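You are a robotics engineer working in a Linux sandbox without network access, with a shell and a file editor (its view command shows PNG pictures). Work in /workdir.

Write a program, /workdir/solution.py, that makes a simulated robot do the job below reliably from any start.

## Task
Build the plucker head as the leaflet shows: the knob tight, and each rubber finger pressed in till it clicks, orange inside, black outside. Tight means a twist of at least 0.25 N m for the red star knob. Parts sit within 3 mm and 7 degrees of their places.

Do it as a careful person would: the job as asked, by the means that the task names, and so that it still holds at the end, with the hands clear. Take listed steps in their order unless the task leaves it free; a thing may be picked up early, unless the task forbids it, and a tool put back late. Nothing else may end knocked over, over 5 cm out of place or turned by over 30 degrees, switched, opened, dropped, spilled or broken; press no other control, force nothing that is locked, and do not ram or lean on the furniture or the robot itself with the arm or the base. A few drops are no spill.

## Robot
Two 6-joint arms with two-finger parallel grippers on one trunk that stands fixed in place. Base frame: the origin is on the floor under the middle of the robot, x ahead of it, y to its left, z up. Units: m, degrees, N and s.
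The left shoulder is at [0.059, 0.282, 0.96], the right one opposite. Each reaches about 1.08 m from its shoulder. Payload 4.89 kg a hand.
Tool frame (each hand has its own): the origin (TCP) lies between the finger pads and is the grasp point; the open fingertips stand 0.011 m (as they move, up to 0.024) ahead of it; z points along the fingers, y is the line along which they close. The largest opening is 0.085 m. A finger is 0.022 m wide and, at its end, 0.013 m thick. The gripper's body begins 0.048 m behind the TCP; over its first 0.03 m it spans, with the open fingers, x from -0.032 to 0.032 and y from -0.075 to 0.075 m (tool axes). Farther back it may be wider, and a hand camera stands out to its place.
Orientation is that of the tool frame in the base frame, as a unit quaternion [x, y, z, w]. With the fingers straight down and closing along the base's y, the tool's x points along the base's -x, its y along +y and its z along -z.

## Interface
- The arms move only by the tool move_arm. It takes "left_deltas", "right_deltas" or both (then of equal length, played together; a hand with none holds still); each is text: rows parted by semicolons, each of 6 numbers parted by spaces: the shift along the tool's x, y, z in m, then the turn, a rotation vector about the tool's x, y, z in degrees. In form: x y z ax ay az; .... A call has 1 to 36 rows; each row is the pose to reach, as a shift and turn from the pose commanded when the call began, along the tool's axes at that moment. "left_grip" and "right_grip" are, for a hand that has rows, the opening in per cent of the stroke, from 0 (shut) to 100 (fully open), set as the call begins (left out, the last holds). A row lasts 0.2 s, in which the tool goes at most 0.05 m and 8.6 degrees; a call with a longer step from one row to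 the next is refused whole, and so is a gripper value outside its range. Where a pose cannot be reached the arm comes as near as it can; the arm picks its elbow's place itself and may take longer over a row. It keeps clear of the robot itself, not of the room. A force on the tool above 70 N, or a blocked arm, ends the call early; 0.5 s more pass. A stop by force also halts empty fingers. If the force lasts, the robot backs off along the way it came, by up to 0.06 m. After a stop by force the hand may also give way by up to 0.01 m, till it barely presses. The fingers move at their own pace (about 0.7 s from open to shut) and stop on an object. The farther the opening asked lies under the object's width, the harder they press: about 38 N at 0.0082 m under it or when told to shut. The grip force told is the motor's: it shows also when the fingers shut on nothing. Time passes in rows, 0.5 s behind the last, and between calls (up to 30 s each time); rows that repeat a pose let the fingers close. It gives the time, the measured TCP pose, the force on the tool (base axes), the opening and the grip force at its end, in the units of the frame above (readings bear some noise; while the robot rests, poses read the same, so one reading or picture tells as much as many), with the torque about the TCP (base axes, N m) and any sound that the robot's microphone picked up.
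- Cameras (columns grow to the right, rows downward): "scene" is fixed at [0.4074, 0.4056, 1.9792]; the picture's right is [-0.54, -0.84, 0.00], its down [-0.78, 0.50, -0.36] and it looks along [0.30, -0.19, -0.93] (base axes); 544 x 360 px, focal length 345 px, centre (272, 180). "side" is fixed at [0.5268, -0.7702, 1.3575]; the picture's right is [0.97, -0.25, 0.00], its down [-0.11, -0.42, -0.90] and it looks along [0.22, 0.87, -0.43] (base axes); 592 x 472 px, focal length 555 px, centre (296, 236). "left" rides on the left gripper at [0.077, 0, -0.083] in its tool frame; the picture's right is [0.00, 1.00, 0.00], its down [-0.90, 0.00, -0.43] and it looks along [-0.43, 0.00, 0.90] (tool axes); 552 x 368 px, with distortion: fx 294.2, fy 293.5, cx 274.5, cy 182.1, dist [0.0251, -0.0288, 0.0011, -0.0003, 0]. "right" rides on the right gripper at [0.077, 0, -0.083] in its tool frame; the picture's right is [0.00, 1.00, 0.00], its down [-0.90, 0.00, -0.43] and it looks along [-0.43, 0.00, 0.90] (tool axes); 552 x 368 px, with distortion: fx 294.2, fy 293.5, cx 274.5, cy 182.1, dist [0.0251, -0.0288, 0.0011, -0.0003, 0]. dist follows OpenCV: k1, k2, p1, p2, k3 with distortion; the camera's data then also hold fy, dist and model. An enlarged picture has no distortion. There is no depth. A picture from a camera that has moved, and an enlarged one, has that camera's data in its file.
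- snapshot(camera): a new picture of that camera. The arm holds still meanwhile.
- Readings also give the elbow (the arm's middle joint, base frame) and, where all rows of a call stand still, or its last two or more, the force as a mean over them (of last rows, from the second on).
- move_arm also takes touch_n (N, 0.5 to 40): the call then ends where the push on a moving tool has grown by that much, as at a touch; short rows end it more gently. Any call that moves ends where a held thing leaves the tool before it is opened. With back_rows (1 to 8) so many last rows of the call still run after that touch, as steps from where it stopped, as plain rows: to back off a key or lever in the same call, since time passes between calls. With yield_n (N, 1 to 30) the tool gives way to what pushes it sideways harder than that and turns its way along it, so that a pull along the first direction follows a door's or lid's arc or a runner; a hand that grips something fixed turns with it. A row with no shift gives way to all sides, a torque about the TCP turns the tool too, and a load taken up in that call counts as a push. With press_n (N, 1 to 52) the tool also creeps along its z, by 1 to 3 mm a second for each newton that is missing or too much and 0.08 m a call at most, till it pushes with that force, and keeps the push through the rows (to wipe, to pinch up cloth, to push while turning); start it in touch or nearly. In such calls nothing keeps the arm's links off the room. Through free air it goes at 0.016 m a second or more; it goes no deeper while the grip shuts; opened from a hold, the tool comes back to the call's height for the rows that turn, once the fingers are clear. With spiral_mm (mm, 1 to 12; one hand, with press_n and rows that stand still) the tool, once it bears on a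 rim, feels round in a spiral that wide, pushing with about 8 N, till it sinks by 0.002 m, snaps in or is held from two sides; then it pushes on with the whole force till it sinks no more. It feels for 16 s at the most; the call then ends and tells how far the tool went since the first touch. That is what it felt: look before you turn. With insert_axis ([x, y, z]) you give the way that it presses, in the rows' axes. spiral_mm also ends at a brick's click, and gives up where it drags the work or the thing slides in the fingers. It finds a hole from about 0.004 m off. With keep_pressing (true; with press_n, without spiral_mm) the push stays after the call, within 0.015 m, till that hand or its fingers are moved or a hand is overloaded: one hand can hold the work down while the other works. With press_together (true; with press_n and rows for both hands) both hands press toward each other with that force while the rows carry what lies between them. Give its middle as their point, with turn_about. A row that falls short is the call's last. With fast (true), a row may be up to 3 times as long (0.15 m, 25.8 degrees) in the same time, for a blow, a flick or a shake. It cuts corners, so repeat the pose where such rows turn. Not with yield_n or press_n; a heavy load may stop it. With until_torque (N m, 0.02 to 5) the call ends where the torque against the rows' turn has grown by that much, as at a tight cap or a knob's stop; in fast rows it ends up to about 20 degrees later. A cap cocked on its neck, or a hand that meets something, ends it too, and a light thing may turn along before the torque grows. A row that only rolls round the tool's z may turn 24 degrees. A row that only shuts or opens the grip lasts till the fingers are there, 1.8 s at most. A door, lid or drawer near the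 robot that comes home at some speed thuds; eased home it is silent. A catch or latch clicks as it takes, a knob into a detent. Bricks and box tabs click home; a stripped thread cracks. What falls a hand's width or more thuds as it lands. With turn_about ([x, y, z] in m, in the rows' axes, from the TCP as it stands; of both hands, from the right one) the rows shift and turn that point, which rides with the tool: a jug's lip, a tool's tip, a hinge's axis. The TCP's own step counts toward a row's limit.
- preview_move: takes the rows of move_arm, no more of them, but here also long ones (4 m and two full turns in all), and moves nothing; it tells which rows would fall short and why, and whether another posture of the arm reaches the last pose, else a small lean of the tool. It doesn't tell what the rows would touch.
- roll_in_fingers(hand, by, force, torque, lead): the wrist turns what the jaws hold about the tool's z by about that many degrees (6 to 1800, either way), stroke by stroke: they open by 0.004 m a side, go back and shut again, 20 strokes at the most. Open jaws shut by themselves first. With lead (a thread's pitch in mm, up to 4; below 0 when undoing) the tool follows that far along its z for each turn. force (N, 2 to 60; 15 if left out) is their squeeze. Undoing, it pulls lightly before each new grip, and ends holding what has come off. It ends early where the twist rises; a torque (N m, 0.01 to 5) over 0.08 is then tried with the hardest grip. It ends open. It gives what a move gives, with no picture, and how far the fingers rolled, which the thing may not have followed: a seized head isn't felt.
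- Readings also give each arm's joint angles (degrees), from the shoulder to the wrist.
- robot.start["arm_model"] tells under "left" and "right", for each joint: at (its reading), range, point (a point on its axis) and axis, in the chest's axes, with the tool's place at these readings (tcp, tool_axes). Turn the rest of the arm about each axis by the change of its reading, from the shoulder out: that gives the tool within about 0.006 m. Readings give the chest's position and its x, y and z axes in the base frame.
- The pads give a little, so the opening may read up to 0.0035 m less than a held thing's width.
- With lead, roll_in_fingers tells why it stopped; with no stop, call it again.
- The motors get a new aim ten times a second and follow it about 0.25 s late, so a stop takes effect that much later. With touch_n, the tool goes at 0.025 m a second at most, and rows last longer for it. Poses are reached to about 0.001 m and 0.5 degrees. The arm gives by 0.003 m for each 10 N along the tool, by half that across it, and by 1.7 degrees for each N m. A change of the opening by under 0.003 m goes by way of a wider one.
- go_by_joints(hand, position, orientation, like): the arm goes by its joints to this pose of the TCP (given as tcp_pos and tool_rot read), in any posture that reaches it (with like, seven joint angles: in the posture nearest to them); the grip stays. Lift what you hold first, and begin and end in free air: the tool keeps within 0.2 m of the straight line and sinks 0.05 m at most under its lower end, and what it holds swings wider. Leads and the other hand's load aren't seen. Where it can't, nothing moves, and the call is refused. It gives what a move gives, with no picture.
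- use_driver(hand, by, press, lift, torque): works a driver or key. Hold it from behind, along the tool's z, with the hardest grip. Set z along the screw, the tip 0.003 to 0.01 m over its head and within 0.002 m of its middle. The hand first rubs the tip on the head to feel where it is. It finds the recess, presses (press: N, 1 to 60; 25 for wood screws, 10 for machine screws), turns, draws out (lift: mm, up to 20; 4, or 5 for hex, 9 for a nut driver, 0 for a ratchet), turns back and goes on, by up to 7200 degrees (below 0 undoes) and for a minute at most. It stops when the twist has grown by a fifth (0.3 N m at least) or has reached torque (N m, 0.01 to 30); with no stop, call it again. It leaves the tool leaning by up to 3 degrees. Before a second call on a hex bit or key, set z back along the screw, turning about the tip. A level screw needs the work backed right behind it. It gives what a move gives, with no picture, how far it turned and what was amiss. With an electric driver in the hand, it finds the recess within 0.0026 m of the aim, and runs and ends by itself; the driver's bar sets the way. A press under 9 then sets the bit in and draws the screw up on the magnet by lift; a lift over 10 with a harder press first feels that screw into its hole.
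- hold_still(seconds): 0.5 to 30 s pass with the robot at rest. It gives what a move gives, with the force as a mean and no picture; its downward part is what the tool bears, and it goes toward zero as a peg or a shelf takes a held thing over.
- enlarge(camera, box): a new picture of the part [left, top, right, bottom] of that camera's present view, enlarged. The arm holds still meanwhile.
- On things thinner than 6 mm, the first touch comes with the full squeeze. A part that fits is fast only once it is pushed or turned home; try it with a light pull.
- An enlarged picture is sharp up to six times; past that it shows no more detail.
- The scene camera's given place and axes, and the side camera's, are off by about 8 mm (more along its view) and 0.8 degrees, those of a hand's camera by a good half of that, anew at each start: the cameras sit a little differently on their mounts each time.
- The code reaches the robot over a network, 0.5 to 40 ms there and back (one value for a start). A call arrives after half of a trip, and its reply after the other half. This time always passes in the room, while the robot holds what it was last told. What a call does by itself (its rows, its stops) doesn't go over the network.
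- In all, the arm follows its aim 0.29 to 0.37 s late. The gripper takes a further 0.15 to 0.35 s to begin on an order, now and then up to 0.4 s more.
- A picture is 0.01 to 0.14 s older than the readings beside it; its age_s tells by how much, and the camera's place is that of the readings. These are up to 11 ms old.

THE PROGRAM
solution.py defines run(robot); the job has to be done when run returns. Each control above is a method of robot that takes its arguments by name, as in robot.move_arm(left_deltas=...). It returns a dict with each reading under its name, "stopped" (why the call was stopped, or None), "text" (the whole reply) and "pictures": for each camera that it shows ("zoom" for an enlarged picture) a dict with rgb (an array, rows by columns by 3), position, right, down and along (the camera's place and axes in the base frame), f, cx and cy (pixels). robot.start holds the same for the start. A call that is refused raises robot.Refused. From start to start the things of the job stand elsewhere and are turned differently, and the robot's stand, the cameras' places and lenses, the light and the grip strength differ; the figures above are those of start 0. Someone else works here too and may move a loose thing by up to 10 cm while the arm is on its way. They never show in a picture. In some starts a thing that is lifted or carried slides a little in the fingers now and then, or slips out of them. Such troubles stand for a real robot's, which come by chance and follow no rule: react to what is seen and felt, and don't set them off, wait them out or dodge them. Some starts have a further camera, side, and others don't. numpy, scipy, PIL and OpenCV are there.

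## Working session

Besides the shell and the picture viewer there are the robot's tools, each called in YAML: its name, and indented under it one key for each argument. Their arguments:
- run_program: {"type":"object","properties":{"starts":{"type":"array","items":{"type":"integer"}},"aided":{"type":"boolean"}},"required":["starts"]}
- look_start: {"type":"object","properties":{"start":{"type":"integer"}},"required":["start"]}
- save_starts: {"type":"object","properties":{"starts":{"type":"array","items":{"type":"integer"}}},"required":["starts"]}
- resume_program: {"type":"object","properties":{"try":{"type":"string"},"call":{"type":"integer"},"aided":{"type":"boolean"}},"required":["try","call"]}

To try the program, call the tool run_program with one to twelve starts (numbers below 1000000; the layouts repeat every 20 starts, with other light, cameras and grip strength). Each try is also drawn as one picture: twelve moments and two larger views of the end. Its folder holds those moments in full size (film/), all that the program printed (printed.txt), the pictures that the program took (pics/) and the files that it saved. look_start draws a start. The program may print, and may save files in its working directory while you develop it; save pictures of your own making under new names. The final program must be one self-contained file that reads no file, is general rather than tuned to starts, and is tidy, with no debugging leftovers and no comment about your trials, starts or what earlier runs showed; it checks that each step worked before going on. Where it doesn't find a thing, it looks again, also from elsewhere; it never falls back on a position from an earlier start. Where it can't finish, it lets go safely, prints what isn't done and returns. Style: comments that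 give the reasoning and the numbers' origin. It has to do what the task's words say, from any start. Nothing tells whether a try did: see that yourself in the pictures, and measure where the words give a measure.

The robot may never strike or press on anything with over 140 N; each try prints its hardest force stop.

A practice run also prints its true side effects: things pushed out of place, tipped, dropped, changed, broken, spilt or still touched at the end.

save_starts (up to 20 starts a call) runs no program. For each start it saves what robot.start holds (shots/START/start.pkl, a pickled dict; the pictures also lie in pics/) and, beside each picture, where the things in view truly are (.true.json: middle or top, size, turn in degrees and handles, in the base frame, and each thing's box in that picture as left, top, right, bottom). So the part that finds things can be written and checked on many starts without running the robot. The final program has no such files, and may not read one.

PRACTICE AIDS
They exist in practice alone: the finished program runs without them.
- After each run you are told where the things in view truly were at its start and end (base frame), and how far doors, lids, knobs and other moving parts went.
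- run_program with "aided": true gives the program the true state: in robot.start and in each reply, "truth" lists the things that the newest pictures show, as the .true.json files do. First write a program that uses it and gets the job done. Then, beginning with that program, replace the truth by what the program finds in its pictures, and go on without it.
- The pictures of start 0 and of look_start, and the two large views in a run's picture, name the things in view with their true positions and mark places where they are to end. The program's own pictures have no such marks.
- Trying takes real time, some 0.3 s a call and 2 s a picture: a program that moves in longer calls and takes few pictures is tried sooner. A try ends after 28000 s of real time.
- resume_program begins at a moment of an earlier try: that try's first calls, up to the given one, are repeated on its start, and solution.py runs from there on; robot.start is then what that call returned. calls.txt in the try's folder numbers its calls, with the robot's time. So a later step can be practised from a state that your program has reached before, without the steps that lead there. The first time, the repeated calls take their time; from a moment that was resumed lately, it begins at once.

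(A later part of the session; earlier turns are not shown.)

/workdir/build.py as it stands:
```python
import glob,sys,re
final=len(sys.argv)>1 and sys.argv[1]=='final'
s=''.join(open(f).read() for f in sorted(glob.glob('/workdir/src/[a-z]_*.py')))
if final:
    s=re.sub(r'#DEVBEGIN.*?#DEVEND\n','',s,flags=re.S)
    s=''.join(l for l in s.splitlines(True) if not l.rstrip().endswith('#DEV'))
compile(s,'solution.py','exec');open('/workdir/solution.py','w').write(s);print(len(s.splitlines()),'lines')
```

```bash
cd /workdir && cat src/c_arm.py
```

```text
# ---------------------------------------------------------------------------------------------
# Arms
# ---------------------------------------------------------------------------------------------
STROKE = 85 * MM
STILL = np.zeros(6)
PLATE_WEIGHT = 3.6                # N; the other parts weigh less than the force readings' noise
GIVE = 0.3 * MM                   # of the arm, per newton along the tool
LINK = 55 * MM                    # radius that encloses the wrist's links and the forearm
THREAD_PITCH = 1.25               # mm, of the hub's M8 stud


class Mishap(Exception):
    """A step did not work out; it is begun again after a new look."""


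def leaning(pitch):
    """Tool axes with the fingers down, then pitched towards +x, away from the hand's camera."""
    return turn([0, -np.radians(pitch), 0]) @ np.diag([-1.0, 1.0, -1.0])


def balls_of(part):
    """The part as balls (x, y, z, radius), for keeping the hands clear of it."""
    def ring(radius, z, size):
        points = circle(radius * MM, z * MM, max(1, int(6 * radius / size)))[:, :3]
        return np.c_[points, np.full(len(points), size * MM)]

    if part.kind in FINGERS:
        balls = [ring(0, z, max(finger_radius(z * MM) / MM, 8)) for z in np.linspace(7, 89, 14)]
    elif part.kind == "hub":
        base = rectangle(0.0, (73 * MM, 73 * MM), 7 * MM)[:, :3]
        balls = [np.c_[base, np.full(len(base), 7.5 * MM)], ring(30, 24, 13)]
        balls += [ring(0, z, 12) for z in range(40, 95, 10)]
    elif part.kind == "rack":           # the rim of its tray, and its own top
        rim = rectangle(0.0, (104 * MM, 131 * MM), 5 * MM)[::2, :3]
        top = np.array(list(itertools.product(np.linspace(-78, 78, 12), np.linspace(-106, 106, 16), [9], [9])))
        balls = [np.c_[rim, np.full(len(rim), 6 * MM)], top * MM]
    elif part.kind == "plate":
        balls = [ring(89, 7, 8), ring(68, 2, 13), ring(45, 2, 13), ring(12, 21, 10)]
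    else:
        size = HEIGHT[part.kind] / MM / 2
        balls = [ring(RADIUS[part.kind] / MM - size, size, size)]
    balls = np.vstack(balls)
    return np.c_[part.p + balls[:, :3] @ part.R.T, balls[:, 3]]


def lowest(part):
    return (balls_of(part) @ [0, 0, 1, -1]).min()


def gaps(points, balls):
    """The gap from each point to the nearest of the balls."""
    distances = spatial.distance.cdist(points.reshape(-1, 3), balls[:, :3]) - balls[:, 3]
    return distances.min(1, initial=1).reshape(points.shape[:-1])


def hang(R, boxes):
    """How far the boxes' lowest corner lies under the TCP, for tool axes R."""
    return -(R[..., 2, :] @ boxes[:, CORNERS, range(3)].reshape(-1, 3).T).min(-1)


def sag(part):
    """Extra room under a carried part: a finger can slide 30 mm before it leaves the pads."""
    return 20 * MM if part.kind in FINGERS else 0


def between(start, end, step, degrees):
    """Evenly spaced poses after start, up to end."""
    (p0, R0), (p1, R1) = start, end
    vector = Rotation.from_matrix(R0.T @ R1).as_rotvec()
    count = int(max(np.linalg.norm(p1 - p0) / step, np.degrees(np.linalg.norm(vector)) / degrees)) + 1
    return [(p0 + (p1 - p0) * k / count, R0 @ turn(vector * k / count)) for k in range(1, count + 1)]


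class Arm:
    """One arm with its hand and camera. held is the part in the jaws, in the tool frame."""

    def __init__(self, robot, side):
        self.robot, self.side = robot, side
        self.sign = 1 if side == "left" else -1
        # The point on the arm's first axis at shoulder height, from the arm model.
        self.base = np.array(robot.start["chest position"]) + [0.06, 0.42 * self.sign, 0]
        self.held, self.taken_at = None, None
        self.read(robot.start)
        self.camera = robot.start["pictures"][side]
        self.eye = (np.array(self.camera["position"]) - self.p) @ self.R
        self.sight = self.R.T @ np.array([self.camera[key] for key in ("right", "down", "along")]).T
        self.camera_error, self.calibrated = np.zeros(6), False

    def read(self, reply):
        self.reply = reply
        self.p = np.array(reply[self.side + "_tcp_pos"], float)
        self.R = Rotation.from_quat(reply[self.side + "_tool_rot"]).as_matrix()
        self.opening, self.squeeze = reply[self.side + "_opening"], reply[self.side + "_grip_force"]
        self.force = np.array(reply.get(self.side + "_mean force", reply[self.side + "_wrist_force"]), float)

    def wrist(self, p, R):
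        """For tool poses: the middle wrist joint, the direction of the link from there to the last
        one, and the level directions along and across the arm's plane.

        From the arm model: the last wrist joint is 0.242 behind the TCP and 0.1 from the middle
        one, and the arm's plane passes 0.134 beside the base axis."""
        last = p - 0.242 * R[..., 2]
        x, y = last[..., 0] - self.base[0], last[..., 1] - self.base[1]
        heading = np.degrees(np.arctan2(y, x) + self.sign * np.arcsin(np.minimum(0.134 / np.hypot(x, y), 1)))
        link = unit(np.cross(R[..., 2], bearings(heading + 90)))
        return last - 0.1 * link, link, bearings(heading), bearings(heading + 90)

    def posture(self, p, R):
        """For tool poses: the span from shoulder to wrist (0.817 when stretched), the wrist's roll,
        and the sine of the tool's angle out of the arm's plane (the wrist is singular at 1)."""
        joint, link, ahead, across = self.wrist(p, R)
        span = np.hypot(((joint - self.base) * ahead).sum(-1), joint[..., 2] - self.base[2])
        roll = np.arctan2((np.cross(R[..., 0], link) * R[..., 2]).sum(-1), -(link * R[..., 0]).sum(-1))
        return span, np.degrees(roll), np.abs((R[..., 2] * across).sum(-1))

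    def links(self, p, R):
        """For tool poses: points on the wrist and on the forearm, which ends 0.127 beside it.
        They come low when the hand leans away from the robot."""
        joint, link, ahead, across = self.wrist(p, R)
        end = joint + 0.127 * self.sign * across
        return np.stack([joint + 0.05 * link, joint, (joint + end) / 2, end, end - 0.06 * ahead], -2)

    def balls(self, p, R, opening):
        """Hand and wrist at that tool pose as balls, for keeping the other arm clear of them."""
        boxes, lattice = hand_boxes(opening), np.indices((3, 3, 3)).reshape(3, -1).T / 2
        hand = p + (boxes[:, :1] + lattice * np.diff(boxes, axis=1)).reshape(-1, 3) @ R.T
        return np.vstack([np.c_[points, np.full(len(points), radius)]
                          for points, radius in ((hand, 0), (self.links(p, R), LINK))])

    def clearance(self, p, R, opening, balls):
        """For tool poses: the least gap from hand or wrist to the balls."""
        gap = gaps(self.links(p, R), balls).min(1) - LINK
        balls = balls[np.linalg.norm(balls[:, :3] - p.mean(0), axis=1) < 0.3]
        local = (balls[:, :3] - p[:, None]) @ R
        for low, high in hand_boxes(opening):
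            outside = np.maximum(np.maximum(low - local, local - high), 0)
            gap = np.minimum(gap, (np.linalg.norm(outside, axis=-1) - balls[:, 3]).min(1, initial=1))
        return gap

    def strain(self, p, R):
        """A cost for tool poses: small for easy ones, infinite for those out of reach."""
        span, roll, sideways = self.posture(p, R)
        cost = (np.maximum(span - 0.78, 0) / 0.012) ** 2 + (roll / 60) ** 2
        return np.where((span < 0.805) & (np.abs(roll) < 150) & (sideways < 0.9), cost, np.inf)

    def heading(self, p):
        return np.degrees(np.arctan2(p[1] - self.base[1], p[0] - self.base[0]))

    @property
    def tips(self):
        """The height of the jaws' lowest corner."""
        return self.p[2] - hang(self.R, hand_boxes(self.opening)[:2])

    def load(self):
        """The held part in the base frame."""
        return Part(self.held.kind, self.p + self.R @ self.held.p, self.R @ self.held.R)

    def take(self, part):
        self.held = Part(part.kind, (part.p - self.p) @ self.R, self.R.T @ part.R)

    def depth(self, p, R):
        """How far hand or wrist, or what the hand holds, reaches or may slide under the TCP."""
        depth = np.maximum(hang(R, hand_boxes(0)), p[..., 2] - self.links(p, R)[..., 2].min(-1) + LINK)
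        if self.held is not None:
            balls = balls_of(self.held)
            depth = np.maximum(depth, (balls[:, 3] - R[..., 2, :] @ balls[:, :3].T).max(-1) + sag(self.held))
        return depth

    def order(self, control, **arguments):
        """Uses one of the robot's controls; a refusal is a mishap."""
        try:
            return getattr(self.robot, control)(**arguments)
        except self.robot.Refused as refusal:
            raise Mishap(f"{control} was refused: {refusal}") from refusal

    def call(self, rows, opening=None, **options):
        """One move_arm call. Returns whether it was stopped."""
        options[self.side + "_deltas"] = "; ".join(" ".join(f"{value:.5f}" for value in row) for row in rows)
        if opening is not None:
            options[self.side + "_grip"] = float(np.clip(100 * opening / STROKE, 0, 100))
        self.read(self.order("move_arm", **options))
        trace(self, len(rows), {k: v for k, v in options.items() if "deltas" not in k})  #DEV
        self.check_load()
        return bool(self.reply["stopped"])

    def check_load(self):
        """No part is thinner than 8 mm, so jaws that are nearer together than that have lost it."""
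        if self.held is not None and (self.opening < 6 * MM or "left the" in str(self.reply["stopped"])):
            kind, self.held = self.held.kind, None
            raise Mishap(f"the {kind} part left the {self.side} hand")

    def set_jaws(self, opening):
        if opening:
            self.held = None
        self.call([STILL], opening)

    def move(self, *poses, opening=None, step=None, touch=None):
        """Straight lines through the poses, in rows just under move_arm's limits of 50 mm and 8.6
        degrees. With touch (N), returns whether a touch ended the move."""
        step, path = step or (8 if touch else 45) * MM, []
        for pose in poses:
            path += between(path[-1] if path else (self.p, self.R), pose, step, 8.2)
        path.append(path[-1])           # a still row, so that the next picture is taken at rest
        options = dict(touch_n=touch) if touch else {}
        for first in range(0, len(path), 36):
            # Rows count from the commanded pose, which the reading matches to 1 mm and 0.5 degrees.
            # A later call therefore begins by repeating the last pose, to take up that difference.
            rows = [np.r_[(p - self.p) @ self.R, Rotation.from_matrix(self.R.T @ R).as_rotvec(degrees=True)]
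                    for p, R in path[first:first + 36]]
            if np.linalg.norm(rows[0][:3]) > 49 * MM or np.linalg.norm(rows[0][3:]) > 8.5:
                return self.move(*path[first:], opening=opening, step=step, touch=touch)
            if self.call(rows, opening, **options):
                if touch:
                    return True
                raise Mishap(f"the {self.side} arm was stopped: {self.reply['stopped']}")
        return False

    def rise(self, ceiling):
        """Straight up, till hand and load are over the ceiling height."""
        height = ceiling + self.depth(self.p, self.R)
        if self.p[2] < height - 1 * MM:
            self.move((np.r_[self.p[:2], height], self.R))

    def is_at(self, p, R, distance, degrees):
        return np.linalg.norm(self.p - p) < distance \
            and Rotation.from_matrix(self.R.T @ R).magnitude() < np.radians(degrees)

    def settle(self, p, R, touch=None):
        """Goes to the pose, and once more if the first move ended off it."""
        for _ in range(2):
            if self.move((p, R), touch=touch):
                raise Mishap(f"the {self.side} hand met something on its way")
            if self.is_at(p, R, 0.9 * MM, 0.5):
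                return
        if not self.is_at(p, R, 4 * MM, 3):
            raise Mishap(f"the {self.side} arm does not reach its aim")

    def travel(self, p, R, ceiling, opening=None):
        """Up, across with everything over the ceiling height, and down to the pose."""
        self.rise(ceiling)              # the jaws keep their width till they are clear
        stops = [(self.p, self.R), (p, R)]
        if abs(self.posture(p, R)[1] - self.posture(self.p, self.R)[1]) > 120:      # turn by way of zero roll
            middle = (self.p + p) / 2
            stops.insert(1, (middle, about_z(self.heading(middle)) @ leaning(20)))

        def raised(pose):
            return pose[0] + UP * max(0, ceiling + self.depth(*pose) - pose[0][2]), pose[1]

        stops = [raised(pose) for pose in stops]
        path = [pose for leg in zip(stops, stops[1:]) for pose in between(*leg, 42 * MM, 8)]
        self.move(*map(raised, path), opening=opening)
        if not self.is_at(p, R, 5 * MM, 3):
            self.move((p, R))
        if not self.is_at(p, R, 10 * MM, 5):
            raise Mishap(f"the {self.side} arm falls short of its aim")

    def look(self, target=None, radius=None):
        """A picture of a ball round the target, or of all that the camera sees."""
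        height, width = self.camera["rgb"].shape[:2]
        half, middle = np.array([width, height]) / 2, np.array([width, height]) / 2
        if target is not None:
            seen = ((target - self.p) @ self.R - self.eye) @ self.sight
            half = half * np.clip(radius / seen[2] * self.camera["f"] / half[1], 1 / 6, 1)
            middle = np.clip(seen[:2] / seen[2] * self.camera["f"] + [self.camera["cx"], self.camera["cy"]],
                             half, 2 * middle - half)
        box = [int(round(value)) for value in np.r_[middle - half, middle + half]]
        picture = self.order("enlarge", camera=self.side, box=box)["pictures"]["zoom"]
        view = View(picture, self.p, self.R, self.opening, self.camera_error)
        keep(view, self, picture)  #DEV
        return view

    def look_from(self, target, radius, distance, slant, bearing, ceiling):
        """Looks at the target with about that slant from the vertical and that bearing from the arm's
        own heading; flatter, straighter or from farther off as far as reach and ceiling demand."""
        own_slant = angle_between(self.sight[:, 2], UP)
        choices = []
        for flatter in range(0, 75 - slant, 5):
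            for straighter in (0, 0.25, 0.5, 0.75, 1):
                R = about_z(self.heading(target) + bearing * (1 - straighter)) @ leaning(slant + flatter - own_slant)
                farther = np.arange(0, 0.35, 0.02)
                p = target - (self.sight[:, 2] * (distance + farther[:, None]) + self.eye) @ R.T
                good = np.isfinite(self.strain(p, R)) & (self.posture(p, R)[0] < 0.795) \
                    & (p[:, 2] - self.depth(p, R) > ceiling)
                if good.any():
                    k = good.argmax()
                    choices.append((flatter / 10 + straighter * abs(bearing) / 20 + farther[k] / 0.05, p[k], R))
        if not choices:
            raise Mishap(f"the {self.side} camera cannot be brought to bear")
        _, p, R = min(choices, key=lambda choice: choice[0])
        self.travel(p, R, ceiling, None if self.held else STROKE)
        return self.look(target, radius) if radius else self.look()

    def measure_load(self, fingers=()):
        """Finds where the held part now sits in the jaws, with those other fingers in the background."""
        part = self.load()
        view = self.look(part.middle, RADIUS.get(part.kind, 55 * MM) + 15 * MM)
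        for finger in fingers:
            if finger.kind == part.kind:        # no edge shows against its own colour
                hide(finger, [view])
        # The pads fix it along their closing line. It may have swung about the place where they bear,
        # or slid down between them; the farther that is, the more clearly it has to explain the picture
        # better. One picture hardly tells depth, so a slender finger is allowed little else.
        hinge = self.p + self.R[:, 2] * (fingertip(self.opening) - 8 * MM)
        closing, level = self.R[:, 1], unit(np.cross(self.R[:, 1], UP))
        frame = np.array([level, closing, np.cross(level, closing)]).T
        aside, drops = (1.5, (0, 8, 16, 24, 32, -8, -16)) if part.kind in FINGERS else (6, (0,))
        searches = [(0, 3 * MM, (1, 0.7, 2, 1.5, 3, 3))] + [(d * MM, 7 * MM, (aside, 1, 8, 2, 12, 12)) for d in drops]
        best = max(agreement(part, [view]), 0.4)
        note("in hand", part.kind, "as is", round(agreement(part, [view]), 2), "opening", self.opening * 1e3)  #DEV
        for drop, span, slack in searches:
            if best > 0.8:
                break
            guess = Part(part.kind, part.p - drop * UP, part.R)
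            share = fit(guess, [view], span, slack, frame, hinge)
            merit = share - 0.03 - 0.003 * np.linalg.norm(guess.p - part.p) / MM \
                - 0.01 * angle_between(guess.axis, part.axis)
            if merit > best:
                note("     taken", drop * 1e3, round(share, 2), (guess.p - part.p) * 1e3, np.degrees(Rotation.from_matrix(guess.R @ part.R.T).as_rotvec() @ self.R))  #DEV
                best = merit
                self.take(guess)
        show(view, [self.load()])  #DEV
        if part.kind not in FINGERS and agreement(self.load(), [view]) < 0.45:      # a good fit has 0.7 or more
            raise Mishap(f"the {part.kind} sits askew in the jaws")

    def feel_in(self, newtons, millimetres):
        """Presses the held part straight down, feeling for its seat in a spiral."""
        self.call([STILL] * 3, press_n=newtons, spiral_mm=millimetres, insert_axis=(-UP @ self.R).round(4).tolist())

    def bears_more(self):
        """Whether more than the held part hangs on the hand; the margin is four times the readings' noise."""
        return -self.force[2] > PLATE_WEIGHT * (self.held.kind == "plate") + 2.2

    def press(self, newtons):
        """Presses down, and goes on doing so till this hand is moved."""
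        self.call([STILL] * 12, press_n=newtons, keep_pressing=True, insert_axis=(-UP @ self.R).round(4).tolist())

    def pull(self, newtons, seconds):
        """Strains the arm upwards (below 0, downwards) to give that force on a fixed thing, and waits."""
        self.move((self.p + (newtons + self.force[2]) * GIVE * UP, self.R))
        self.read(self.order("hold_still", seconds=seconds))
        trace(self, 0, "pull")  #DEV
        self.check_load()

    def resists_pull(self):
        """Whether the held part is fast. The joints' friction takes up about half of the first strain."""
        self.pull(10, 0.5)
        return -self.force[2] > 3.5

    def roll(self, degrees, torque):
        """Turns the knob between the jaws along its thread; returns why that stopped."""
        self.read(self.order("roll_in_fingers", hand=self.side, by=degrees, force=20, torque=torque, lead=THREAD_PITCH))
        trace(self, 0, "roll")  #DEV
        return self.reply["stopped"] or ""

    def heard(self, *sounds):
        return any(line.startswith("heard") and sound in line
                   for line in self.reply["text"].splitlines() for sound in sounds)
```

```bash
cd /workdir && cat src/a_shapes.py; cat src/z_dev.py; ls exp dev
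```

```text
"""Builds the plucker head in the leaflet's order: seal ring, plate, washer, knob, four orange
fingers in the inner holes, eight black fingers in the outer holes.

All measuring is done with the hand cameras, by fitting the outlines of the parts' known shapes to
edges in pictures from several sides. The plate's holes also serve as the calibration target.
A fit is judged by the share of the outline that lies on edges: a real part in plain sight has 0.7
or more, a shadow or a drawing on the leaflet less than 0.6.

Grasps are chosen by cost: 0 is an easy pose with room all round, each strain or near miss adds
its square, and what is out of reach is infinite. Every step is checked by sight, force or sound;
one that fails raises Mishap, and is begun again after a new survey.

Lengths are in m, angles in degrees unless they are rotation vectors. A pose is a position p and
a matrix R whose columns are its axes.
"""
import copy
import itertools

import cv2
import numpy as np
from scipy import ndimage, optimize, signal, spatial
from scipy.spatial.transform import Rotation

MM = 0.001
UP = np.array([0.0, 0.0, 1.0])
TABLE = 0.84                      # height of the bench top, by triangulation in pictures

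# ---------------------------------------------------------------------------------------------
# Shapes, measured in calibrated close-up pictures. A part's origin is the middle of its
# underside and its z is its axis.
# ---------------------------------------------------------------------------------------------
FINGERS = ("orange", "black")
HEIGHT = dict(hub=101.5 * MM, ring=12 * MM, plate=14 * MM, washer=9 * MM, knob=21 * MM,
              orange=97 * MM, black=97 * MM, rack=18 * MM)
RADIUS = dict(ring=27 * MM, plate=97 * MM, washer=18 * MM, knob=22 * MM)
LABEL = np.array([0, -63.8, 15.2]) * MM       # middle of the black label on the hub's base
HOLES = {                         # radius of the hole circle, bearings from the square hole's side
    "orange": (45.8 * MM, np.arange(4) * 90.0),
    "black": (76.7 * MM, np.arange(8) * 45.0 + 22.5)}
# A finger's profile as (height, radius): stub, collar, shank, the ribs' crests, tip.
PROFILE = np.array([(0, 0), (0.01, 6), (2, 7.8), (11.99, 7.8), (12, 13.2), (16, 13.2), (19, 11.2), (38, 10.7),
                    (43, 10.9), (90.6, 8.1), (94.5, 7), (96.99, 4.7), (97, 0)]) * MM
PROFILE_RIMS = np.array([1, 2, 4, 9, 10, 11])       # corners that can show against the background
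PROFILE_SIDES = np.r_[4, 8, 13, 15, 21:38:4, 43:91:5.95] * MM


def unit(v):
    return v / np.maximum(np.linalg.norm(v, axis=-1, keepdims=True), 1e-12)


def turn(vector):
    return Rotation.from_rotvec(vector).as_matrix()


def about_z(degrees):
    return turn(UP * np.radians(degrees))


def angle_between(a, b):
    return np.degrees(np.arccos(np.clip(a @ b, -1, 1)))


def swing(a, b):
    """The shortest rotation that takes direction a to direction b."""
    return turn(unit(np.cross(a, b)) * np.radians(angle_between(a, b)))


def bearings(degrees):
    a = np.radians(degrees)
    return np.stack([np.cos(a), np.sin(a), 0 * a], -1)


def circle(radius, z, count, middle=0.0, sign=1, lobes=0.0):
    """Points and in-plane normals of a level circle, with six lobes of that relative height."""
    a = np.arange(count) * 360.0 / count
    wave = np.radians(6 * a)[:, None]
    size = 1 + lobes * np.cos(wave)
    normals = unit(bearings(a) * size + bearings(a + 90) * 6 * lobes * np.sin(wave))
    return np.hstack([middle + radius * size * bearings(a) + z * UP, sign * normals])


def rectangle(middle, half, z, sign=1):
    """Points, 6 mm apart, and in-plane normals of a level rectangle."""
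    rows = []
    for k in range(4):
        out, along = bearings(90.0 * k), bearings(90.0 * k + 90)
        length = half[1 - k % 2] - 4 * MM
        for s in np.linspace(-length, length, int(length / (3 * MM)) + 2):
            rows.append(np.r_[middle + out * half[k % 2] + along * s + z * UP, sign * out])
    return np.array(rows)


def hole_middles(colour):
    radius, angles = HOLES[colour]
    return radius * bearings(angles)


# Edges of the top faces. Normals point to the side where the part's own tone (View.tone) is lower.
EDGES = dict(
    ring=np.vstack([circle(26.8 * MM, 11.6 * MM, 48), circle(15.45 * MM, 11.6 * MM, 32, sign=-1)]),
    washer=np.vstack([circle(17.9 * MM, 8.1 * MM, 48), circle(4.45 * MM, 8.1 * MM, 12, sign=-1)]),
    knob=np.vstack([circle(18.65 * MM, 20.9 * MM, 60, lobes=0.114),
                    circle(3.85 * MM, 20.9 * MM, 12, sign=-1, lobes=0.114)]),
    plate=np.vstack([circle(8.24 * MM, 14 * MM, 16, middle, -1)
                     for colour in FINGERS for middle in hole_middles(colour)]),
    hub=np.vstack([rectangle(LABEL, (44.6 * MM, 8.75 * MM), 0, -1),
                   rectangle(0.0, (79 * MM, 79 * MM), 13.9 * MM),        # base
                   circle(37.4 * MM, 34.6 * MM, 32)]),                   # dome
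    rack=np.vstack([rectangle(0.0, (86.5 * MM, 114.5 * MM), 18 * MM)]
                   + [circle(8.8 * MM, 18 * MM, 16, np.array([x, y, 0]) * MM, -1)
                      for x in (-61.7, 0, 61.7) for y in (-90, -30, 30, 90)]))
REPEATS = dict(ring=1, washer=1, knob=60, plate=90, hub=360, rack=180)      # turn after which it looks the same


class Part:
    """A thing of the job and the best knowledge of its pose in the base frame."""

    def __init__(self, kind, p, R=np.eye(3)):
        self.kind, self.p, self.R = kind, np.array(p, float), np.array(R)
        self.share = 0.0                # of its outline that was seen when it was found

    def copy(self):
        return Part(self.kind, self.p, self.R)

    @property
    def axis(self):
        return self.R[:, 2]

    @property
    def tilt(self):
        return angle_between(self.axis, UP)

    @property
    def middle(self):
        return self.at(HEIGHT[self.kind] / 2)

    def at(self, height):
        return self.p + np.multiply.outer(height, self.axis)

    def outline(self, eye):
        """Edge points as seen from the eye, each with its normal across the line of sight."""
        eye = (eye - self.p) @ self.R
        edges = finger_silhouette(eye) if self.kind in FINGERS else EDGES[self.kind]
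        points, normals = edges[:, :3].copy(), edges[:, 3:6]
        if self.kind in ("ring", "washer"):     # where their low outer wall shows, its lower edge stands out
            wall = (((eye - points) * normals).sum(1) > 0) & ((points * normals).sum(1) > 0)
            points[wall, 2] = HEIGHT[self.kind] - points[wall, 2]
        tangents = edges[:, 6:] if self.kind in FINGERS else np.cross(UP, normals)
        across = unit(np.cross(tangents, eye - points))
        across *= np.sign((across * normals).sum(1))[:, None]
        return self.p + points @ self.R.T, across @ self.R.T


def finger_radius(height):
    return np.interp(height, *PROFILE.T)


def finger_silhouette(eye):
    """Points, normals and tangents of a finger's silhouette, all in its own frame."""
    facing = np.degrees(np.arctan2(eye[1], eye[0]))
    heights = np.repeat(PROFILE_SIDES, 2)[:, None]
    radii = finger_radius(heights)
    graze = np.degrees(np.arccos(np.minimum(radii[:, 0] / np.hypot(*eye[:2]), 1)))
    out = bearings(facing + graze * np.resize([1, -1], len(graze)))
    sides = np.hstack([radii * out + heights * UP, out, 0 * out + UP])

    rims = np.repeat(PROFILE_RIMS, 20)
    out = bearings(facing + 18.0 * np.arange(len(rims)))
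    points = PROFILE[rims, 1:] * out + PROFILE[rims, :1] * UP
    faces = unit(np.diff(PROFILE, axis=0))
    below, above = (faces[k, :1] * out - faces[k, 1:] * UP for k in (rims - 1, rims))
    # A rim is part of the silhouette where just one of its two faces is turned to the eye ...
    shown = ((eye - points) * below).sum(1) * ((eye - points) * above).sum(1) < 0
    rows = np.vstack([sides, np.hstack([points, below + above, np.cross(UP, out)])[shown]])
    # ... and where the line of sight meets no other part of the finger.
    sight = rows[:, None, :3] + unit(eye - rows[:, :3])[:, None] * np.arange(-60, 61, 3)[:, None] * MM
    return rows[(np.hypot(sight[..., 0], sight[..., 1]) > finger_radius(sight[..., 2]) - 0.3 * MM).all(1)]


def fingertip(opening):
    """How far the jaws' tips stand ahead of the TCP: they swing on links 57 mm long."""
    swung = np.sqrt(57.15 ** 2 - (opening / MM / 2 - 5) ** 2) - 43.1
    return (11 + swung * 13 / 14) * MM


def hand_boxes(opening):
    """The hand as boxes [low corner, high corner] in the tool frame; the first six are the jaws.
    The sizes are those of the robot's description, and of the hands as the cameras show them."""
    w, tip = opening / MM / 2, fingertip(opening) / MM
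    boxes = []
    for x, y0, y1, z0, z1 in ((11, w, w + 13, tip - 37, tip),            # pad
                              (19, w + 1, w + 31, tip - 58, tip - 35),   # knuckle
                              (19, w + 15, 75, -90, -30)):               # outer link
        boxes += [[(-x, y0, z0), (x, y1, z1)], [(-x, -y1, z0), (x, -y0, z1)]]
    boxes += [[(-32, -45, -100), (32, 45, -48)], [(-38, -38, -200), (38, 38, -90)],    # body
              [(-55, -25, -115), (-30, 25, -80)], [(30, -15, -112), (96, 15, -80)],    # plug, camera
              [(-58, -58, -320), (58, 58, -185)]]                                      # wrist
    return np.array(boxes) * MM


#DEVBEGIN
import pickle as _pickle, time as _time
from PIL import Image as _Image
DEV = dict(n=0, t=0.0, pics=[])
np.set_printoptions(precision=2, suppress=True, linewidth=200)
Part.__repr__ = lambda s: "%s %s tilt %.1f yaw %.1f" % (s.kind, np.round(s.p * 1e3, 1), s.tilt, np.degrees(np.arctan2(s.R[1, 0], s.R[0, 0]) if s.tilt < 20 else np.arctan2(s.axis[1], s.axis[0])))
def note(*a):
    open("log.txt", "a").write("%6.1f " % DEV["t"] + " ".join(("%.2f" % x) if isinstance(x, float) else str(x) for x in a) + "\n")
def trace(arm, n, options):
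    r = arm.reply; DEV["t"] = r["time_s"]; DEV["n"] += 1
    extra = [l for l in r["text"].split("\n") if l and not l.startswith(("left_", "right_", "time_s", "chest ")) and "joints allow" not in l]
    open("log.txt", "a").write("%6.1f    . %s n=%d %s p=%s F=%s T=%s o=%.1f %s %s\n" % (r["time_s"], arm.side[0], n, options or "", np.round(arm.p * 1e3, 1), np.round(arm.force, 1), r[arm.side + "_torque"], arm.opening * 1e3, r["stopped"] or "", extra or ""))
def keep(view, arm, picture):
    view.index = len(DEV["pics"])
    DEV["pics"].append((arm.side, {k: v for k, v in picture.items() if k != "rgb"}, arm.p, arm.R, arm.opening, arm.camera_error.copy(), arm.held and (arm.held.kind, arm.held.p.copy(), arm.held.R.copy()), DEV["t"]))
def show(v, parts):
    im = (255 * (v.rgb / 255) ** 0.75 * (0.7 + 0.3 * v.clear[..., None])).astype(np.uint8).copy()
    for p in parts:
        P, N, d = v.edges(p, 0.0016)
        for u, x in zip(v.project(P), d):
            cv2.circle(im, tuple(np.rint(u * 16).astype(int)), 16, (0, 255, 0) if abs(x) < 0.0008 else (255, 0, 255), -1, cv2.LINE_AA, 4)
    _Image.fromarray(im).save("v%03d_%04d.jpg" % (v.index, DEV["t"]), quality=85)
def finish():
    _pickle.dump(DEV["pics"], open("views.pkl", "wb"))
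#DEVEND
dev:
base0.py
cal.pkl
cal1.npy
cal1.py
cal2.py
depth.py
ds.py
ed.py
ex1.py
ex2.py
ex3.py
ex4.py
ex5.py
ex6.py
ex7.py
ex8.py
ex9.py
h.py
hand.py
inhand.py
jumps.py
lint.py
load.py
meas.py
showl.py
slides.py
slips.py
st1.py
stats.py
t1.py
t10.py
t11.py
t12.py
t13.py
t14.py
t15.py
t16.py
t17.py
t18.py
t19.py
t2.py
t20.py
t3.py
t4.py
t5.py
t6.py
t7.py
t8.py
t9.py
vis0.py

exp:
base.py
faults.py
jam.py
shift.py
torque.py
upto.py
```

```bash
cd /workdir && cat src/b_vision.py
```

```text
# ---------------------------------------------------------------------------------------------
# Pictures
# ---------------------------------------------------------------------------------------------
# Middle and half width of each colour's hue; brass and orange overlap and are told apart by shape.
HUES = dict(ring=(215, 20), knob=(0, 14), washer=(44, 18), orange=(34, 14), tray=(140, 30))
# Where a finger may stand: on the bench or on top of the rack; on the mounted plate or loose in its hole.
FLOORS = TABLE + np.array([(2, 18), (62, 51)]) * MM
CORNERS = np.array([(i, j, k) for i in (0, 1) for j in (0, 1) for k in (0, 1)])


def ramp(values, low, high):
    return np.clip((values - low) / (high - low), 0, 1).astype(np.float32)


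def blur(image, sigma):
    return cv2.GaussianBlur(image, (0, 0), sigma)


class View:
    """An undistorted picture from a hand camera.

    error is that camera's mounting error (shift and rotation vector in the tool frame). All views
    of a camera share the array, so a calibration also corrects the pictures taken before it."""

    def __init__(self, picture, tcp, tool, opening, error):
        self.rgb = picture["rgb"].astype(np.float32)
        self.tool, self.error = tool, error
        self.told_eye = np.array(picture["position"], float)
        self.told_axes = Rotation.from_matrix(
            np.array([picture["right"], picture["down"], picture["along"]]).T).as_matrix()
        self.f = picture["f"]
        self.centre = np.array([picture["cx"], picture["cy"]]) - 0.5    # pixel middles are whole numbers
        self.images = {}
        self.clear = np.ones(self.rgb.shape[:2], np.float32)            # 0 where the jaws hide the scene
        margin = np.array([[-2 * MM], [2 * MM]])
        for box in hand_boxes(opening)[:6]:
            self.blank(self.clear, tcp + (box + margin)[CORNERS, range(3)] @ tool.T)

    def copy(self):
        """The same view with a clear sight of its own."""
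        twin = copy.copy(self)
        twin.clear = self.clear.copy()
        return twin

    @property
    def eye(self):
        return self.told_eye + self.tool @ self.error[:3]

    def to_camera(self, points):
        return (points - self.eye) @ turn(self.tool @ self.error[3:]) @ self.told_axes

    def project(self, points):
        seen = self.to_camera(points)
        return seen[..., :2] / np.maximum(seen[..., 2:], 10 * MM) * self.f + self.centre

    def sample(self, image, points):
        """The image's values at a 2-D array of points; 0 outside the picture."""
        pixels = np.clip(self.project(points), -9, 9999).astype(np.float32)
        return cv2.remap(image, pixels, None, cv2.INTER_LINEAR)

    def blank(self, image, points):
        cv2.fillConvexPoly(image, cv2.convexHull(np.rint(self.project(points)).astype(np.int32)), 0)

    def flatten(self, image, grid, z):
        """The image as it falls on the level plane z, with the grid's cells as pixels."""
        origin, dx, dy = self.to_camera(np.array([grid.point(i, j, z) for i, j in ((0, 0), (1, 0), (0, 1))]))
        lens = np.array([[self.f, 0, self.centre[0]], [0, self.f, self.centre[1]], [0, 0, 1]])
        warp = lens @ np.array([dy - origin, dx - origin, origin]).T
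        return cv2.warpPerspective(image, warp, grid.shape[::-1], flags=cv2.INTER_LINEAR | cv2.WARP_INVERSE_MAP)

    def tone(self, kind):
        """An image in which that kind of part is brighter than what lies round it."""
        if kind not in self.images:
            r, g, b = cv2.split(self.rgb)
            grey = (r + g + b) / 3
            if kind in ("black", "hub"):      # logarithmic, so that edges count alike in shade and glare
                self.images[kind] = np.log(grey + 10) * (-80 if kind == "black" else 80)
            elif kind in ("ring", "washer"):  # relative to the brightness, so that a shaded wall counts as the part
                self.images[kind] = (b - (r + g) / 2 if kind == "ring" else r - b) * 100 / (grey + 25)
            elif kind == "orange":            # likewise; and low on the green tray and on the red knob alike
                self.images[kind] = np.minimum(r - b, 1.7 * (g - b)) * 150 / (grey + 25)
            else:
                self.images[kind] = r - (g + b) / 2 if kind == "knob" else (r + b) / 2
        return self.images[kind]

    def likeness(self, kind):
        """From 0 to 1: how well each pixel has that kind of part's colour."""
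        if ("like", kind) not in self.images:
            hue, saturation, value = cv2.split(cv2.cvtColor(blur(self.rgb, 0.7) / 255, cv2.COLOR_RGB2HSV))
            if kind == "black":
                # Black rubber has 0.2 to 0.6 of the brightness of the steel round it. A closing wider
                # than a finger at the height of the bench gives that background.
                width = int(50 * MM * self.f / (self.eye[2] - TABLE)) | 1
                background = cv2.morphologyEx(value, cv2.MORPH_CLOSE, np.ones((width, width), np.uint8))
                background = np.minimum(background, 1.2 * np.median(value[self.clear > 0]))
                like = ramp(value / (background + 1e-3), 0.8, 0.6) * ramp(saturation, 0.55, 0.4)
            else:
                middle, half = HUES[kind]
                like = ramp(np.abs((hue - middle + 180) % 360 - 180), half, half - 5) * ramp(saturation, 0.3, 0.45)
            self.images["like", kind] = like
        return self.images["like", kind]

    def edges(self, part, span):
        """For the part's outline points in clear sight: the points, their normals, and how far
        along each the nearest strong edge lies (NaN if none within the span)."""
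        points, normals = part.outline(self.eye)
        if len(points):
            shown = self.sample(self.clear, points[:, None])[:, 0] > 0.99
            points, normals = points[shown], normals[shown]
        if not len(points):
            return points, normals, np.zeros(0)
        pixel = np.linalg.norm(part.middle - self.eye) / self.f
        span = max(span, 2 * pixel)
        sigma = max(1.0, span / pixel / 8)
        reach = int(span / pixel + 3 * sigma) + 1
        steps = np.arange(-reach, reach + 1)
        lines = points[:, None] + normals[:, None] * (steps * pixel)[:, None]
        profile = self.sample(self.tone(part.kind), lines)
        # Scaled so that a sharp step gives its own height, in grey levels.
        fall = -2.5 * sigma * ndimage.gaussian_filter1d(profile, sigma, axis=1, order=1, mode="nearest")
        usable = ndimage.minimum_filter1d(self.sample(self.clear, lines), int(4 * sigma) | 1, axis=1) > 0.99
        peak = usable & (fall > 5) & (fall == ndimage.maximum_filter1d(fall, 3, axis=1))
        merit = peak * fall * np.clip(1.2 - (steps * pixel / span) ** 2, 0, 1)
        rows, best = np.arange(len(points)), np.clip(merit.argmax(1), 1, len(steps) - 2)
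        before, top, after = (fall[rows, best + k] for k in (-1, 0, 1))
        offsets = steps[best] + 0.5 * (before - after) / np.minimum(before - 2 * top + after, -1e-6)
        return points, normals, np.where(merit[rows, best] > 0, offsets * pixel, np.nan)


def fit(part, views, first_span, slack, frame=np.eye(3), hinge=None, error=None):
    """Moves the part till its outline lies on the edges in the views; returns the share that does.

    slack tells how far the pose may be off, along (mm) and about (degrees) the frame's axes; these
    pass through the hinge, or else the part's middle. If the views' camera error is given, it is
    fitted too."""
    slack = np.r_[np.array(slack[:3]) * MM, np.radians(slack[3:])]
    if error is not None:
        slack = np.r_[slack, [6 * MM] * 3, [np.radians(0.5)] * 3]       # the mounts' stated tolerance
    moved = np.zeros(len(slack))
    for span in np.r_[first_span, np.geomspace(first_span, 1 * MM, 6), 1 * MM]:
        slopes, offsets = [], []
        pivot = part.middle if hinge is None else hinge
        for view in views:
            points, normals, found = view.edges(part, span)
            columns = [normals @ frame, np.cross(points - pivot, normals) @ frame]
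            if error is not None:
                columns += [-normals @ view.tool, -np.cross(points - view.eye, normals) @ view.tool]
            slopes.append(np.hstack(columns)[np.isfinite(found)])
            offsets.append(found[np.isfinite(found)])
        slopes, offsets = np.vstack(slopes), np.concatenate(offsets)
        step = np.zeros(len(slack))
        for scale in span * np.array([1, 0.5, 0.3, 0.25]):              # reweighting drops stray edges
            weights = 1 / (scale ** 2 + (offsets - slopes @ step) ** 2) / 4     # neighbours share their errors
            step = np.linalg.solve(slopes.T * weights @ slopes + np.diag(slack ** -2),
                                   slopes.T * weights @ offsets - moved * slack ** -2)
        moved += step
        spin = turn(frame @ step[3:6])
        part.p, part.R = pivot + frame @ step[:3] + spin @ (part.p - pivot), spin @ part.R
        if error is not None:
            error += step[6:]
    return agreement(part, views)


def agreement(part, views):
    """The share of the part's outline that lies within 0.8 mm, or else one pixel, of an edge."""
    hits = []
    for view in views:
        near = max(0.8 * MM, np.linalg.norm(part.middle - view.eye) / view.f)
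        hits.extend(np.abs(view.edges(part, 2 * near)[2]) < near)
    return np.sum(hits) / (len(hits) + 5)


class Grid:
    """Square cells over the part of the bench that the arms reach: 0.56 by 1.6 m."""
    cell = 2.5 * MM
    corner = np.array([0.52, -0.75])
    shape = (224, 640)

    def point(self, i, j, z):
        return np.r_[self.corner + self.cell * np.array([i, j]), z]


GRID = Grid()


def candidates(kind, views, floor, count=4):
    """The likeliest poses of a flat part whose underside is at the height floor, best first.

    Edge directions, as complex numbers on the plane of the part's top face, are averaged over the
    views and correlated with its outline at every turn."""
    edges = EDGES[kind]
    edges = edges[np.abs(edges[:, 2] - edges[0, 2]) < 2 * MM]
    z = floor + edges[0, 2]
    field, seen = 0, 0
    for view in views:
        image = 100 * view.likeness(kind) if kind in HUES else view.tone(kind)
        pixels_per_cell = GRID.cell * view.f / (view.eye[2] - z)
        flat = blur(view.flatten(blur(image, pixels_per_cell / 3), GRID, z), 0.7)
        clear = cv2.erode(view.flatten(view.clear, GRID, z), np.ones((5, 5)))
        down_x, down_y = np.gradient(-flat)
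        field = field + clear * (down_x + 1j * down_y) / np.hypot(np.hypot(down_x, down_y), 4)
        seen = seen + clear
    field = field / (seen + 0.5)
    half = int(np.linalg.norm(edges[:, :2], axis=1).max() / GRID.cell) + 1
    scores = []
    yaws = np.arange(0, REPEATS[kind], 10 if kind == "knob" else 3)
    for yaw in yaws:
        points, normals = edges[:, :3] @ about_z(yaw).T, edges[:, 3:] @ about_z(yaw).T
        kernel = np.zeros((2 * half + 1,) * 2, np.complex64)
        np.add.at(kernel, tuple(half - np.rint(points[:, :2].T / GRID.cell).astype(int)),
                  normals[:, 0] - 1j * normals[:, 1])
        scores.append(signal.fftconvolve(field, kernel, "same").real.astype(np.float32) / len(edges))
    best, best_yaw = np.max(scores, 0), yaws[np.argmax(scores, 0)]
    peaks = np.argwhere((best == ndimage.maximum_filter(best, 15)) & (best > 0.2))
    peaks = sorted(peaks, key=lambda cell: -best[tuple(cell)])[:count]
    return [Part(kind, GRID.point(i, j, floor), about_z(best_yaw[i, j])) for i, j in peaks]


def hide(part, views):
    """Takes a finger, the plate, or the hub's black label out of the views' clear sight."""
    if part.kind == "hub":
        points = LABEL + rectangle(0.0, (50 * MM, 12 * MM), 0)[:, :3]
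    elif part.kind == "plate":
        points = np.vstack([circle(RADIUS["plate"] + 1.5 * MM, z, 36)[:, :3] for z in (0, HEIGHT["plate"])])
    else:                               # foot, collar and tip, with 1.5 mm to spare
        points = np.vstack([circle(r * MM, z * MM, 10)[:, :3] for r, z in ((9.5, -1.5), (15, 14), (9.5, 98.5))])
    points = part.p + points @ part.R.T
    for view in views:
        if view.to_camera(points)[:, 2].min() > 0.02:
            view.blank(view.clear, points)


def support(finger, views):
    """From 0 to 1: how well the views that see the finger's axis show its colour there."""
    line = finger.at(np.linspace(18, 88, 12) * MM)[None]
    clear = np.array([view.sample(view.clear, line) for view in views])
    like = np.array([view.sample(view.likeness(finger.kind), line) for view in views])
    return np.mean((clear * like).sum(0) / (clear.sum(0) + 0.5))


def finger_guesses(colour, views, slanting):
    """Rough poses of fingers, as lists of alternatives: upright ones, then slanting ones if asked for.

    A voxel counts as solid to the degree that every view which sees it shows the colour there."""
    heights = TABLE + np.arange(6, 160, 6) * MM
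    images = [np.dstack([view.clear * view.likeness(colour), view.clear]) for view in views]
    sums = np.array([sum(view.flatten(image, GRID, z) for view, image in zip(views, images)) for z in heights])
    solid = (sums[..., 0] / (sums[..., 1] + 0.7)) ** 2
    for floors in FLOORS:
        column = blur(solid[np.abs(heights - floors[0] - 53 * MM) < 35 * MM].mean(0), 1.5)
        cells = np.argwhere((column == ndimage.maximum_filter(column, 7)) & (column > 0.4))
        for i, j in sorted(cells, key=lambda cell: -column[tuple(cell)]):
            yield [Part(colour, GRID.point(i, j, floor)) for floor in floors]
    if not slanting:
        return
    smooth = ndimage.gaussian_filter(solid, (0.5, 1.5, 1.5))
    seeds = np.argwhere((smooth == ndimage.maximum_filter(smooth, (3, 9, 9))) & (smooth > 0.4))
    slopes = np.radians(np.arange(-50, 51, 10))[:, None, None]
    directions = (np.cos(slopes) * bearings(np.arange(0, 180, 6.0)) + np.sin(slopes) * UP).reshape(-1, 3)
    steps = np.arange(-20, 21) * 4 * MM
    scale = np.array([GRID.cell, GRID.cell, heights[1] - heights[0]])
    for k, i, j in sorted(seeds, key=lambda seed: -smooth[tuple(seed)])[:60]:
        # The best 80 mm stretch of any line through the seed, and that of the nearly level lines.
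        lines = np.array([i, j, k]) + directions[:, None] * steps[:, None] / scale
        values = ndimage.map_coordinates(smooth, np.moveaxis(lines[..., [2, 0, 1]], -1, 0), order=1)
        means = ndimage.uniform_filter1d(values, 21, axis=1, mode="constant")
        for best in {means.argmax(), (means * (np.abs(directions[:, 2:]) < 0.2)).argmax()}:
            line, step = np.unravel_index(best, means.shape)
            if means[line, step] > 0.35:
                middle = GRID.point(i, j, heights[k]) + directions[line] * steps[step]
                yield [Part(colour, middle - way * back * MM, swing(UP, way))       # either end may be the foot
                       for back in (48, 40, 56) for way in (directions[line], -directions[line])]


def find_fingers(views, known):
    """The fingers in the views, in any pose, other than the known parts; best first.

    Each finger that is found is hidden, so that it neither vouches for a phantom nor counts against
    a finger behind it. Clear fits are taken at once, doubtful ones last and best first."""
    views = [view.copy() for view in views]
    for part in known:
        hide(part, views)
    found = []

    def accept(finger):
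        if support(finger, views) > 0.55:
            found.append(finger)
            hide(finger, views)

    for slanting in (False, True):
        doubtful = []
        for colour in FINGERS:
            for guesses in finger_guesses(colour, views, slanting):
                if support(guesses[0], views) < 0.5:
                    continue
                slack = (4, 4, 4, 1, 1, 1) if guesses[0].tilt < 1 else (8, 8, 8, 12, 12, 12)
                near = [view for view in views if view.sample(view.clear, guesses[0].at(PROFILE_SIDES)[None]).any()]
                shares = [fit(guess, near, 6 * MM, slack) for guess in guesses[:2]]
                if max(shares) > 0.3:
                    shares += [fit(guess, near, 6 * MM, slack) for guess in guesses[2:]]
                finger = guesses[np.argmax(shares)]
                finger.share = fit(finger, near, 4 * MM, slack) if max(shares) > 0.4 else 0
                note("   guess", colour, finger.middle * 1e3, round(finger.tilt), np.round(shares, 2), finger.share, support(finger, views))  #DEV
                if finger.share > 0.75:
                    accept(finger)
                elif finger.share > 0.45:
                    doubtful.append(finger)
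    for finger in sorted(doubtful, key=lambda finger: -finger.share):
        accept(finger)
    return sorted(found, key=lambda finger: -finger.share)
```

```bash
cd /workdir && python3 build.py && cat exp/faults.py && cat exp/upto.py && cat lg.sh lf.sh && sed -n 195,240p runs/051_start321/calls.txt | cut -c1-220
```

```text
1756 lines

# ---- practice only: deliberate drops, to exercise the recovery ----
import random as _random
F = dict(rng=None, left=4, count=0)
def _drop(arm, where):
    note("INJECT", where, arm.side, arm.load())
    print("INJECT", where, arm.held.kind)
    F["left"] -= 1
    arm.robot.move_arm(**{arm.side + "_deltas": "0 0 0 0 0 0", arm.side + "_grip": min(100, 100 * (arm.opening + 0.006) / STROKE)})
    arm.call([STILL], 0)
    arm.call([STILL], 0)
_rise, _carry = Arm.rise, Job.carry
def rise(self, ceiling):
    if self.held is not None and self.taken_at is not None and self.p[2] < ceiling + self.hang(self.p, self.R) - 0.05 and F["left"] > 0 and F["rng"].random() < P_RISE:
        top = ceiling + self.hang(self.p, self.R)
        self.move((np.r_[self.p[:2], self.p[2] + (top - self.p[2]) * F["rng"].uniform(0.3, 1)], self.R))
        _drop(self, "rise")
    _rise(self, ceiling)
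def carry(self, arm, goal):
    if F["left"] > 0 and F["rng"].random() < P_CARRY:
        cost = self.delivery_costs(arm, goal); p, R = self.deliveries(arm, goal); k = cost.argmin()
        path = between((arm.p, arm.R), (p[k] + self.headroom(goal) * UP, R[k]), 0.01, 3)
        arm.travel(*path[int(F["rng"].uniform(0.3, 1) * (len(path) - 1))], self.ceiling)
        _drop(arm, "carry")
    return _carry(self, arm, goal)
Arm.rise, Job.carry = rise, carry
P_RISE, P_CARRY = 0.14, 0.14
_run = run
def run(robot):
    F["rng"] = _random.Random(int(robot.start["pictures"]["left"]["rgb"].astype(int).sum()))
    _run(robot)


import os
START = int(os.getcwd().split("start")[-1]) if "start" in os.getcwd() else 0
def build(self):
    for kind in ("ring", "plate", "washer"):
        self.retry(self.mount, kind)
Job.build = build
if START in (179, 199, 219):         # provoke a flip: let go when it is nearly out, and grip blindly
    _work = Job.work_loose
    def work_loose(self, arm):
        p, R = arm.taken_at
        part = arm.load()
        ok = _work(self, arm)
        if ok and not DEV.get("flipped"):
            DEV["flipped"] = True
            p = p + [4 * MM, 0, 0]; arm.settle(np.r_[p[:2], arm.p[2]], R); arm.move((p + 7 * MM * UP, R), touch=3)
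            arm.set_jaws(50 * MM); arm.settle(p + 0 * MM * UP, R); arm.set_jaws(0); arm.take(part)
            arm.move((p + 14 * MM * UP, R))
            note("J provoked", arm.opening)
        return ok
    Job.work_loose = work_loose
#!/bin/bash
# lg.sh run [from to] : notes only
grep -v "   \. \|guess\|rough" runs/$1/log.txt | awk -v a=${2:-0} -v b=${3:-99999} '{if ($1+0>0) t=$1+0; if (t>=a && t<=b) print}' | cut -c1-170
#!/bin/bash
# lf.sh run from to : everything
grep -v "guess" runs/$1/log.txt | awk -v a=${2:-0} -v b=${3:-99999} '{if ($1+0>0) t=$1+0; if (t>=a && t<=b) print}' | sed "s/'insert_axis[^]]*\]//; s/'left_grip'/g/; s/'right_grip'/g/; s/\(\.[0-9][0-9]\)[0-9]\{5,\}/\1/g" | cut -c1-${4:-200}
195 501.2 s move_arm
196 504.3 s move_arm
197 504.3 s enlarge
198 506.3 s move_arm
199 509.2 s move_arm
200 510.3 s move_arm
201 528.1 s move_arm
202 529.2 s move_arm
203 530.3 s hold_still
204 531.6 s move_arm
205 532.9 s move_arm
206 532.9 s enlarge
207 535.2 s move_arm
208 538.1 s move_arm
209 548.1 s move_arm
210 549.2 s move_arm
211 550.2 s hold_still
212 551.6 s move_arm
213 552.7 s move_arm
214 552.7 s enlarge
215 554.7 s move_arm
216 557.5 s move_arm
217 561.4 s move_arm
218 562.5 s move_arm
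219 563.5 s hold_still
220 564.4 s move_arm
221 570.1 s move_arm
222 572.0 s move_arm
223 572.0 s enlarge
224 574.1 s move_arm
225 575.2 s move_arm
226 582.1 s move_arm
227 583.6 s move_arm
228 584.7 s move_arm
229 586.6 s move_arm
230 586.6 s enlarge
231 588.4 s move_arm
232 588.4 s enlarge
233 590.4 s move_arm
234 590.4 s enlarge
235 592.3 s move_arm
236 592.4 s enlarge
237 594.3 s move_arm
238 594.3 s enlarge
239 596.3 s move_arm
240 596.3 s enlarge
```

run_program:
  starts: [321]
  aided: true

```text
start 321: the program ran to its end; ended at 953 s after 458 calls; force stops 0; side effects: none; picture: runs/052_start321/film.png
truly, at the start (base frame, m): plucker hub middle [0.73, 0.073, 0.891], turned -93.0 degrees; blue seal ring middle [0.687, 0.46, 0.85], turned -90.0 degrees; white finger plate middle [0.832, 0.375, 0.859], turned -70.0 degrees; brass washer middle [0.628, 0.368, 0.844], turned -127.0 degrees; red star knob middle [0.653, 0.226, 0.853], turned -38.0 degrees; black rubber finger middle [0.858, -0.017, 0.888], turned 137.0 degrees; black rubber finger middle [0.637, -0.243, 0.888], turned -113.0 degrees; black rubber finger middle [0.642, -0.347, 0.888], turned -161.0 degrees; black rubber finger middle [0.785, -0.369, 0.888], turned -24.0 degrees; black rubber finger middle [0.762, -0.31, 0.894], turned -90.0 degrees; black rubber finger middle [0.632, -0.079, 0.888], turned 79.0 degrees; black rubber finger middle [0.824, -0.19, 0.894], turned -90.0 degrees; black rubber finger middle [0.709, -0.076, 0.888], turned 6.0 degrees; orange rubber finger middle [0.835, -0.386, 0.888], turned -86.0 degrees; orange rubber finger middle [0.772, -0.075, 0.888], turned -137.0 degrees; orange rubber finger middle [0.762, -0.25, 0.894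], turned -90.0 degrees
truly, at the end (base frame, m): plucker hub middle [0.73, 0.073, 0.891], turned -93.0 degrees; blue seal ring middle [0.729, 0.074, 0.882], turned -143.0 degrees; white finger plate middle [0.73, 0.074, 0.903], turned -93.0 degrees; brass washer middle [0.73, 0.074, 0.923], turned -142.0 degrees; red star knob middle [0.73, 0.073, 0.938], turned -71.0 degrees; black rubber finger middle [0.802, 0.099, 0.939], turned 175.0 degrees; black rubber finger middle [0.799, 0.041, 0.939], turned -128.0 degrees; black rubber finger middle [0.66, 0.107, 0.939], turned -175.0 degrees; black rubber finger middle [0.657, 0.048, 0.939], turned -3.0 degrees; black rubber finger middle [0.697, 0.004, 0.939], turned -74.0 degrees; black rubber finger middle [0.763, 0.143, 0.939], turned 116.0 degrees; black rubber finger middle [0.755, 0.001, 0.939], turned -112.0 degrees; black rubber finger middle [0.704, 0.146, 0.939], turned 6.0 degrees; orange rubber finger middle [0.776, 0.071, 0.939], turned -56.0 degrees; orange rubber finger middle [0.684, 0.076, 0.939], turned -120.0 degrees; orange rubber finger middle [0.727, 0.028, 0.939], turned -67.0 degrees
the black finger slides in the jaws
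The plucker head is built.
```

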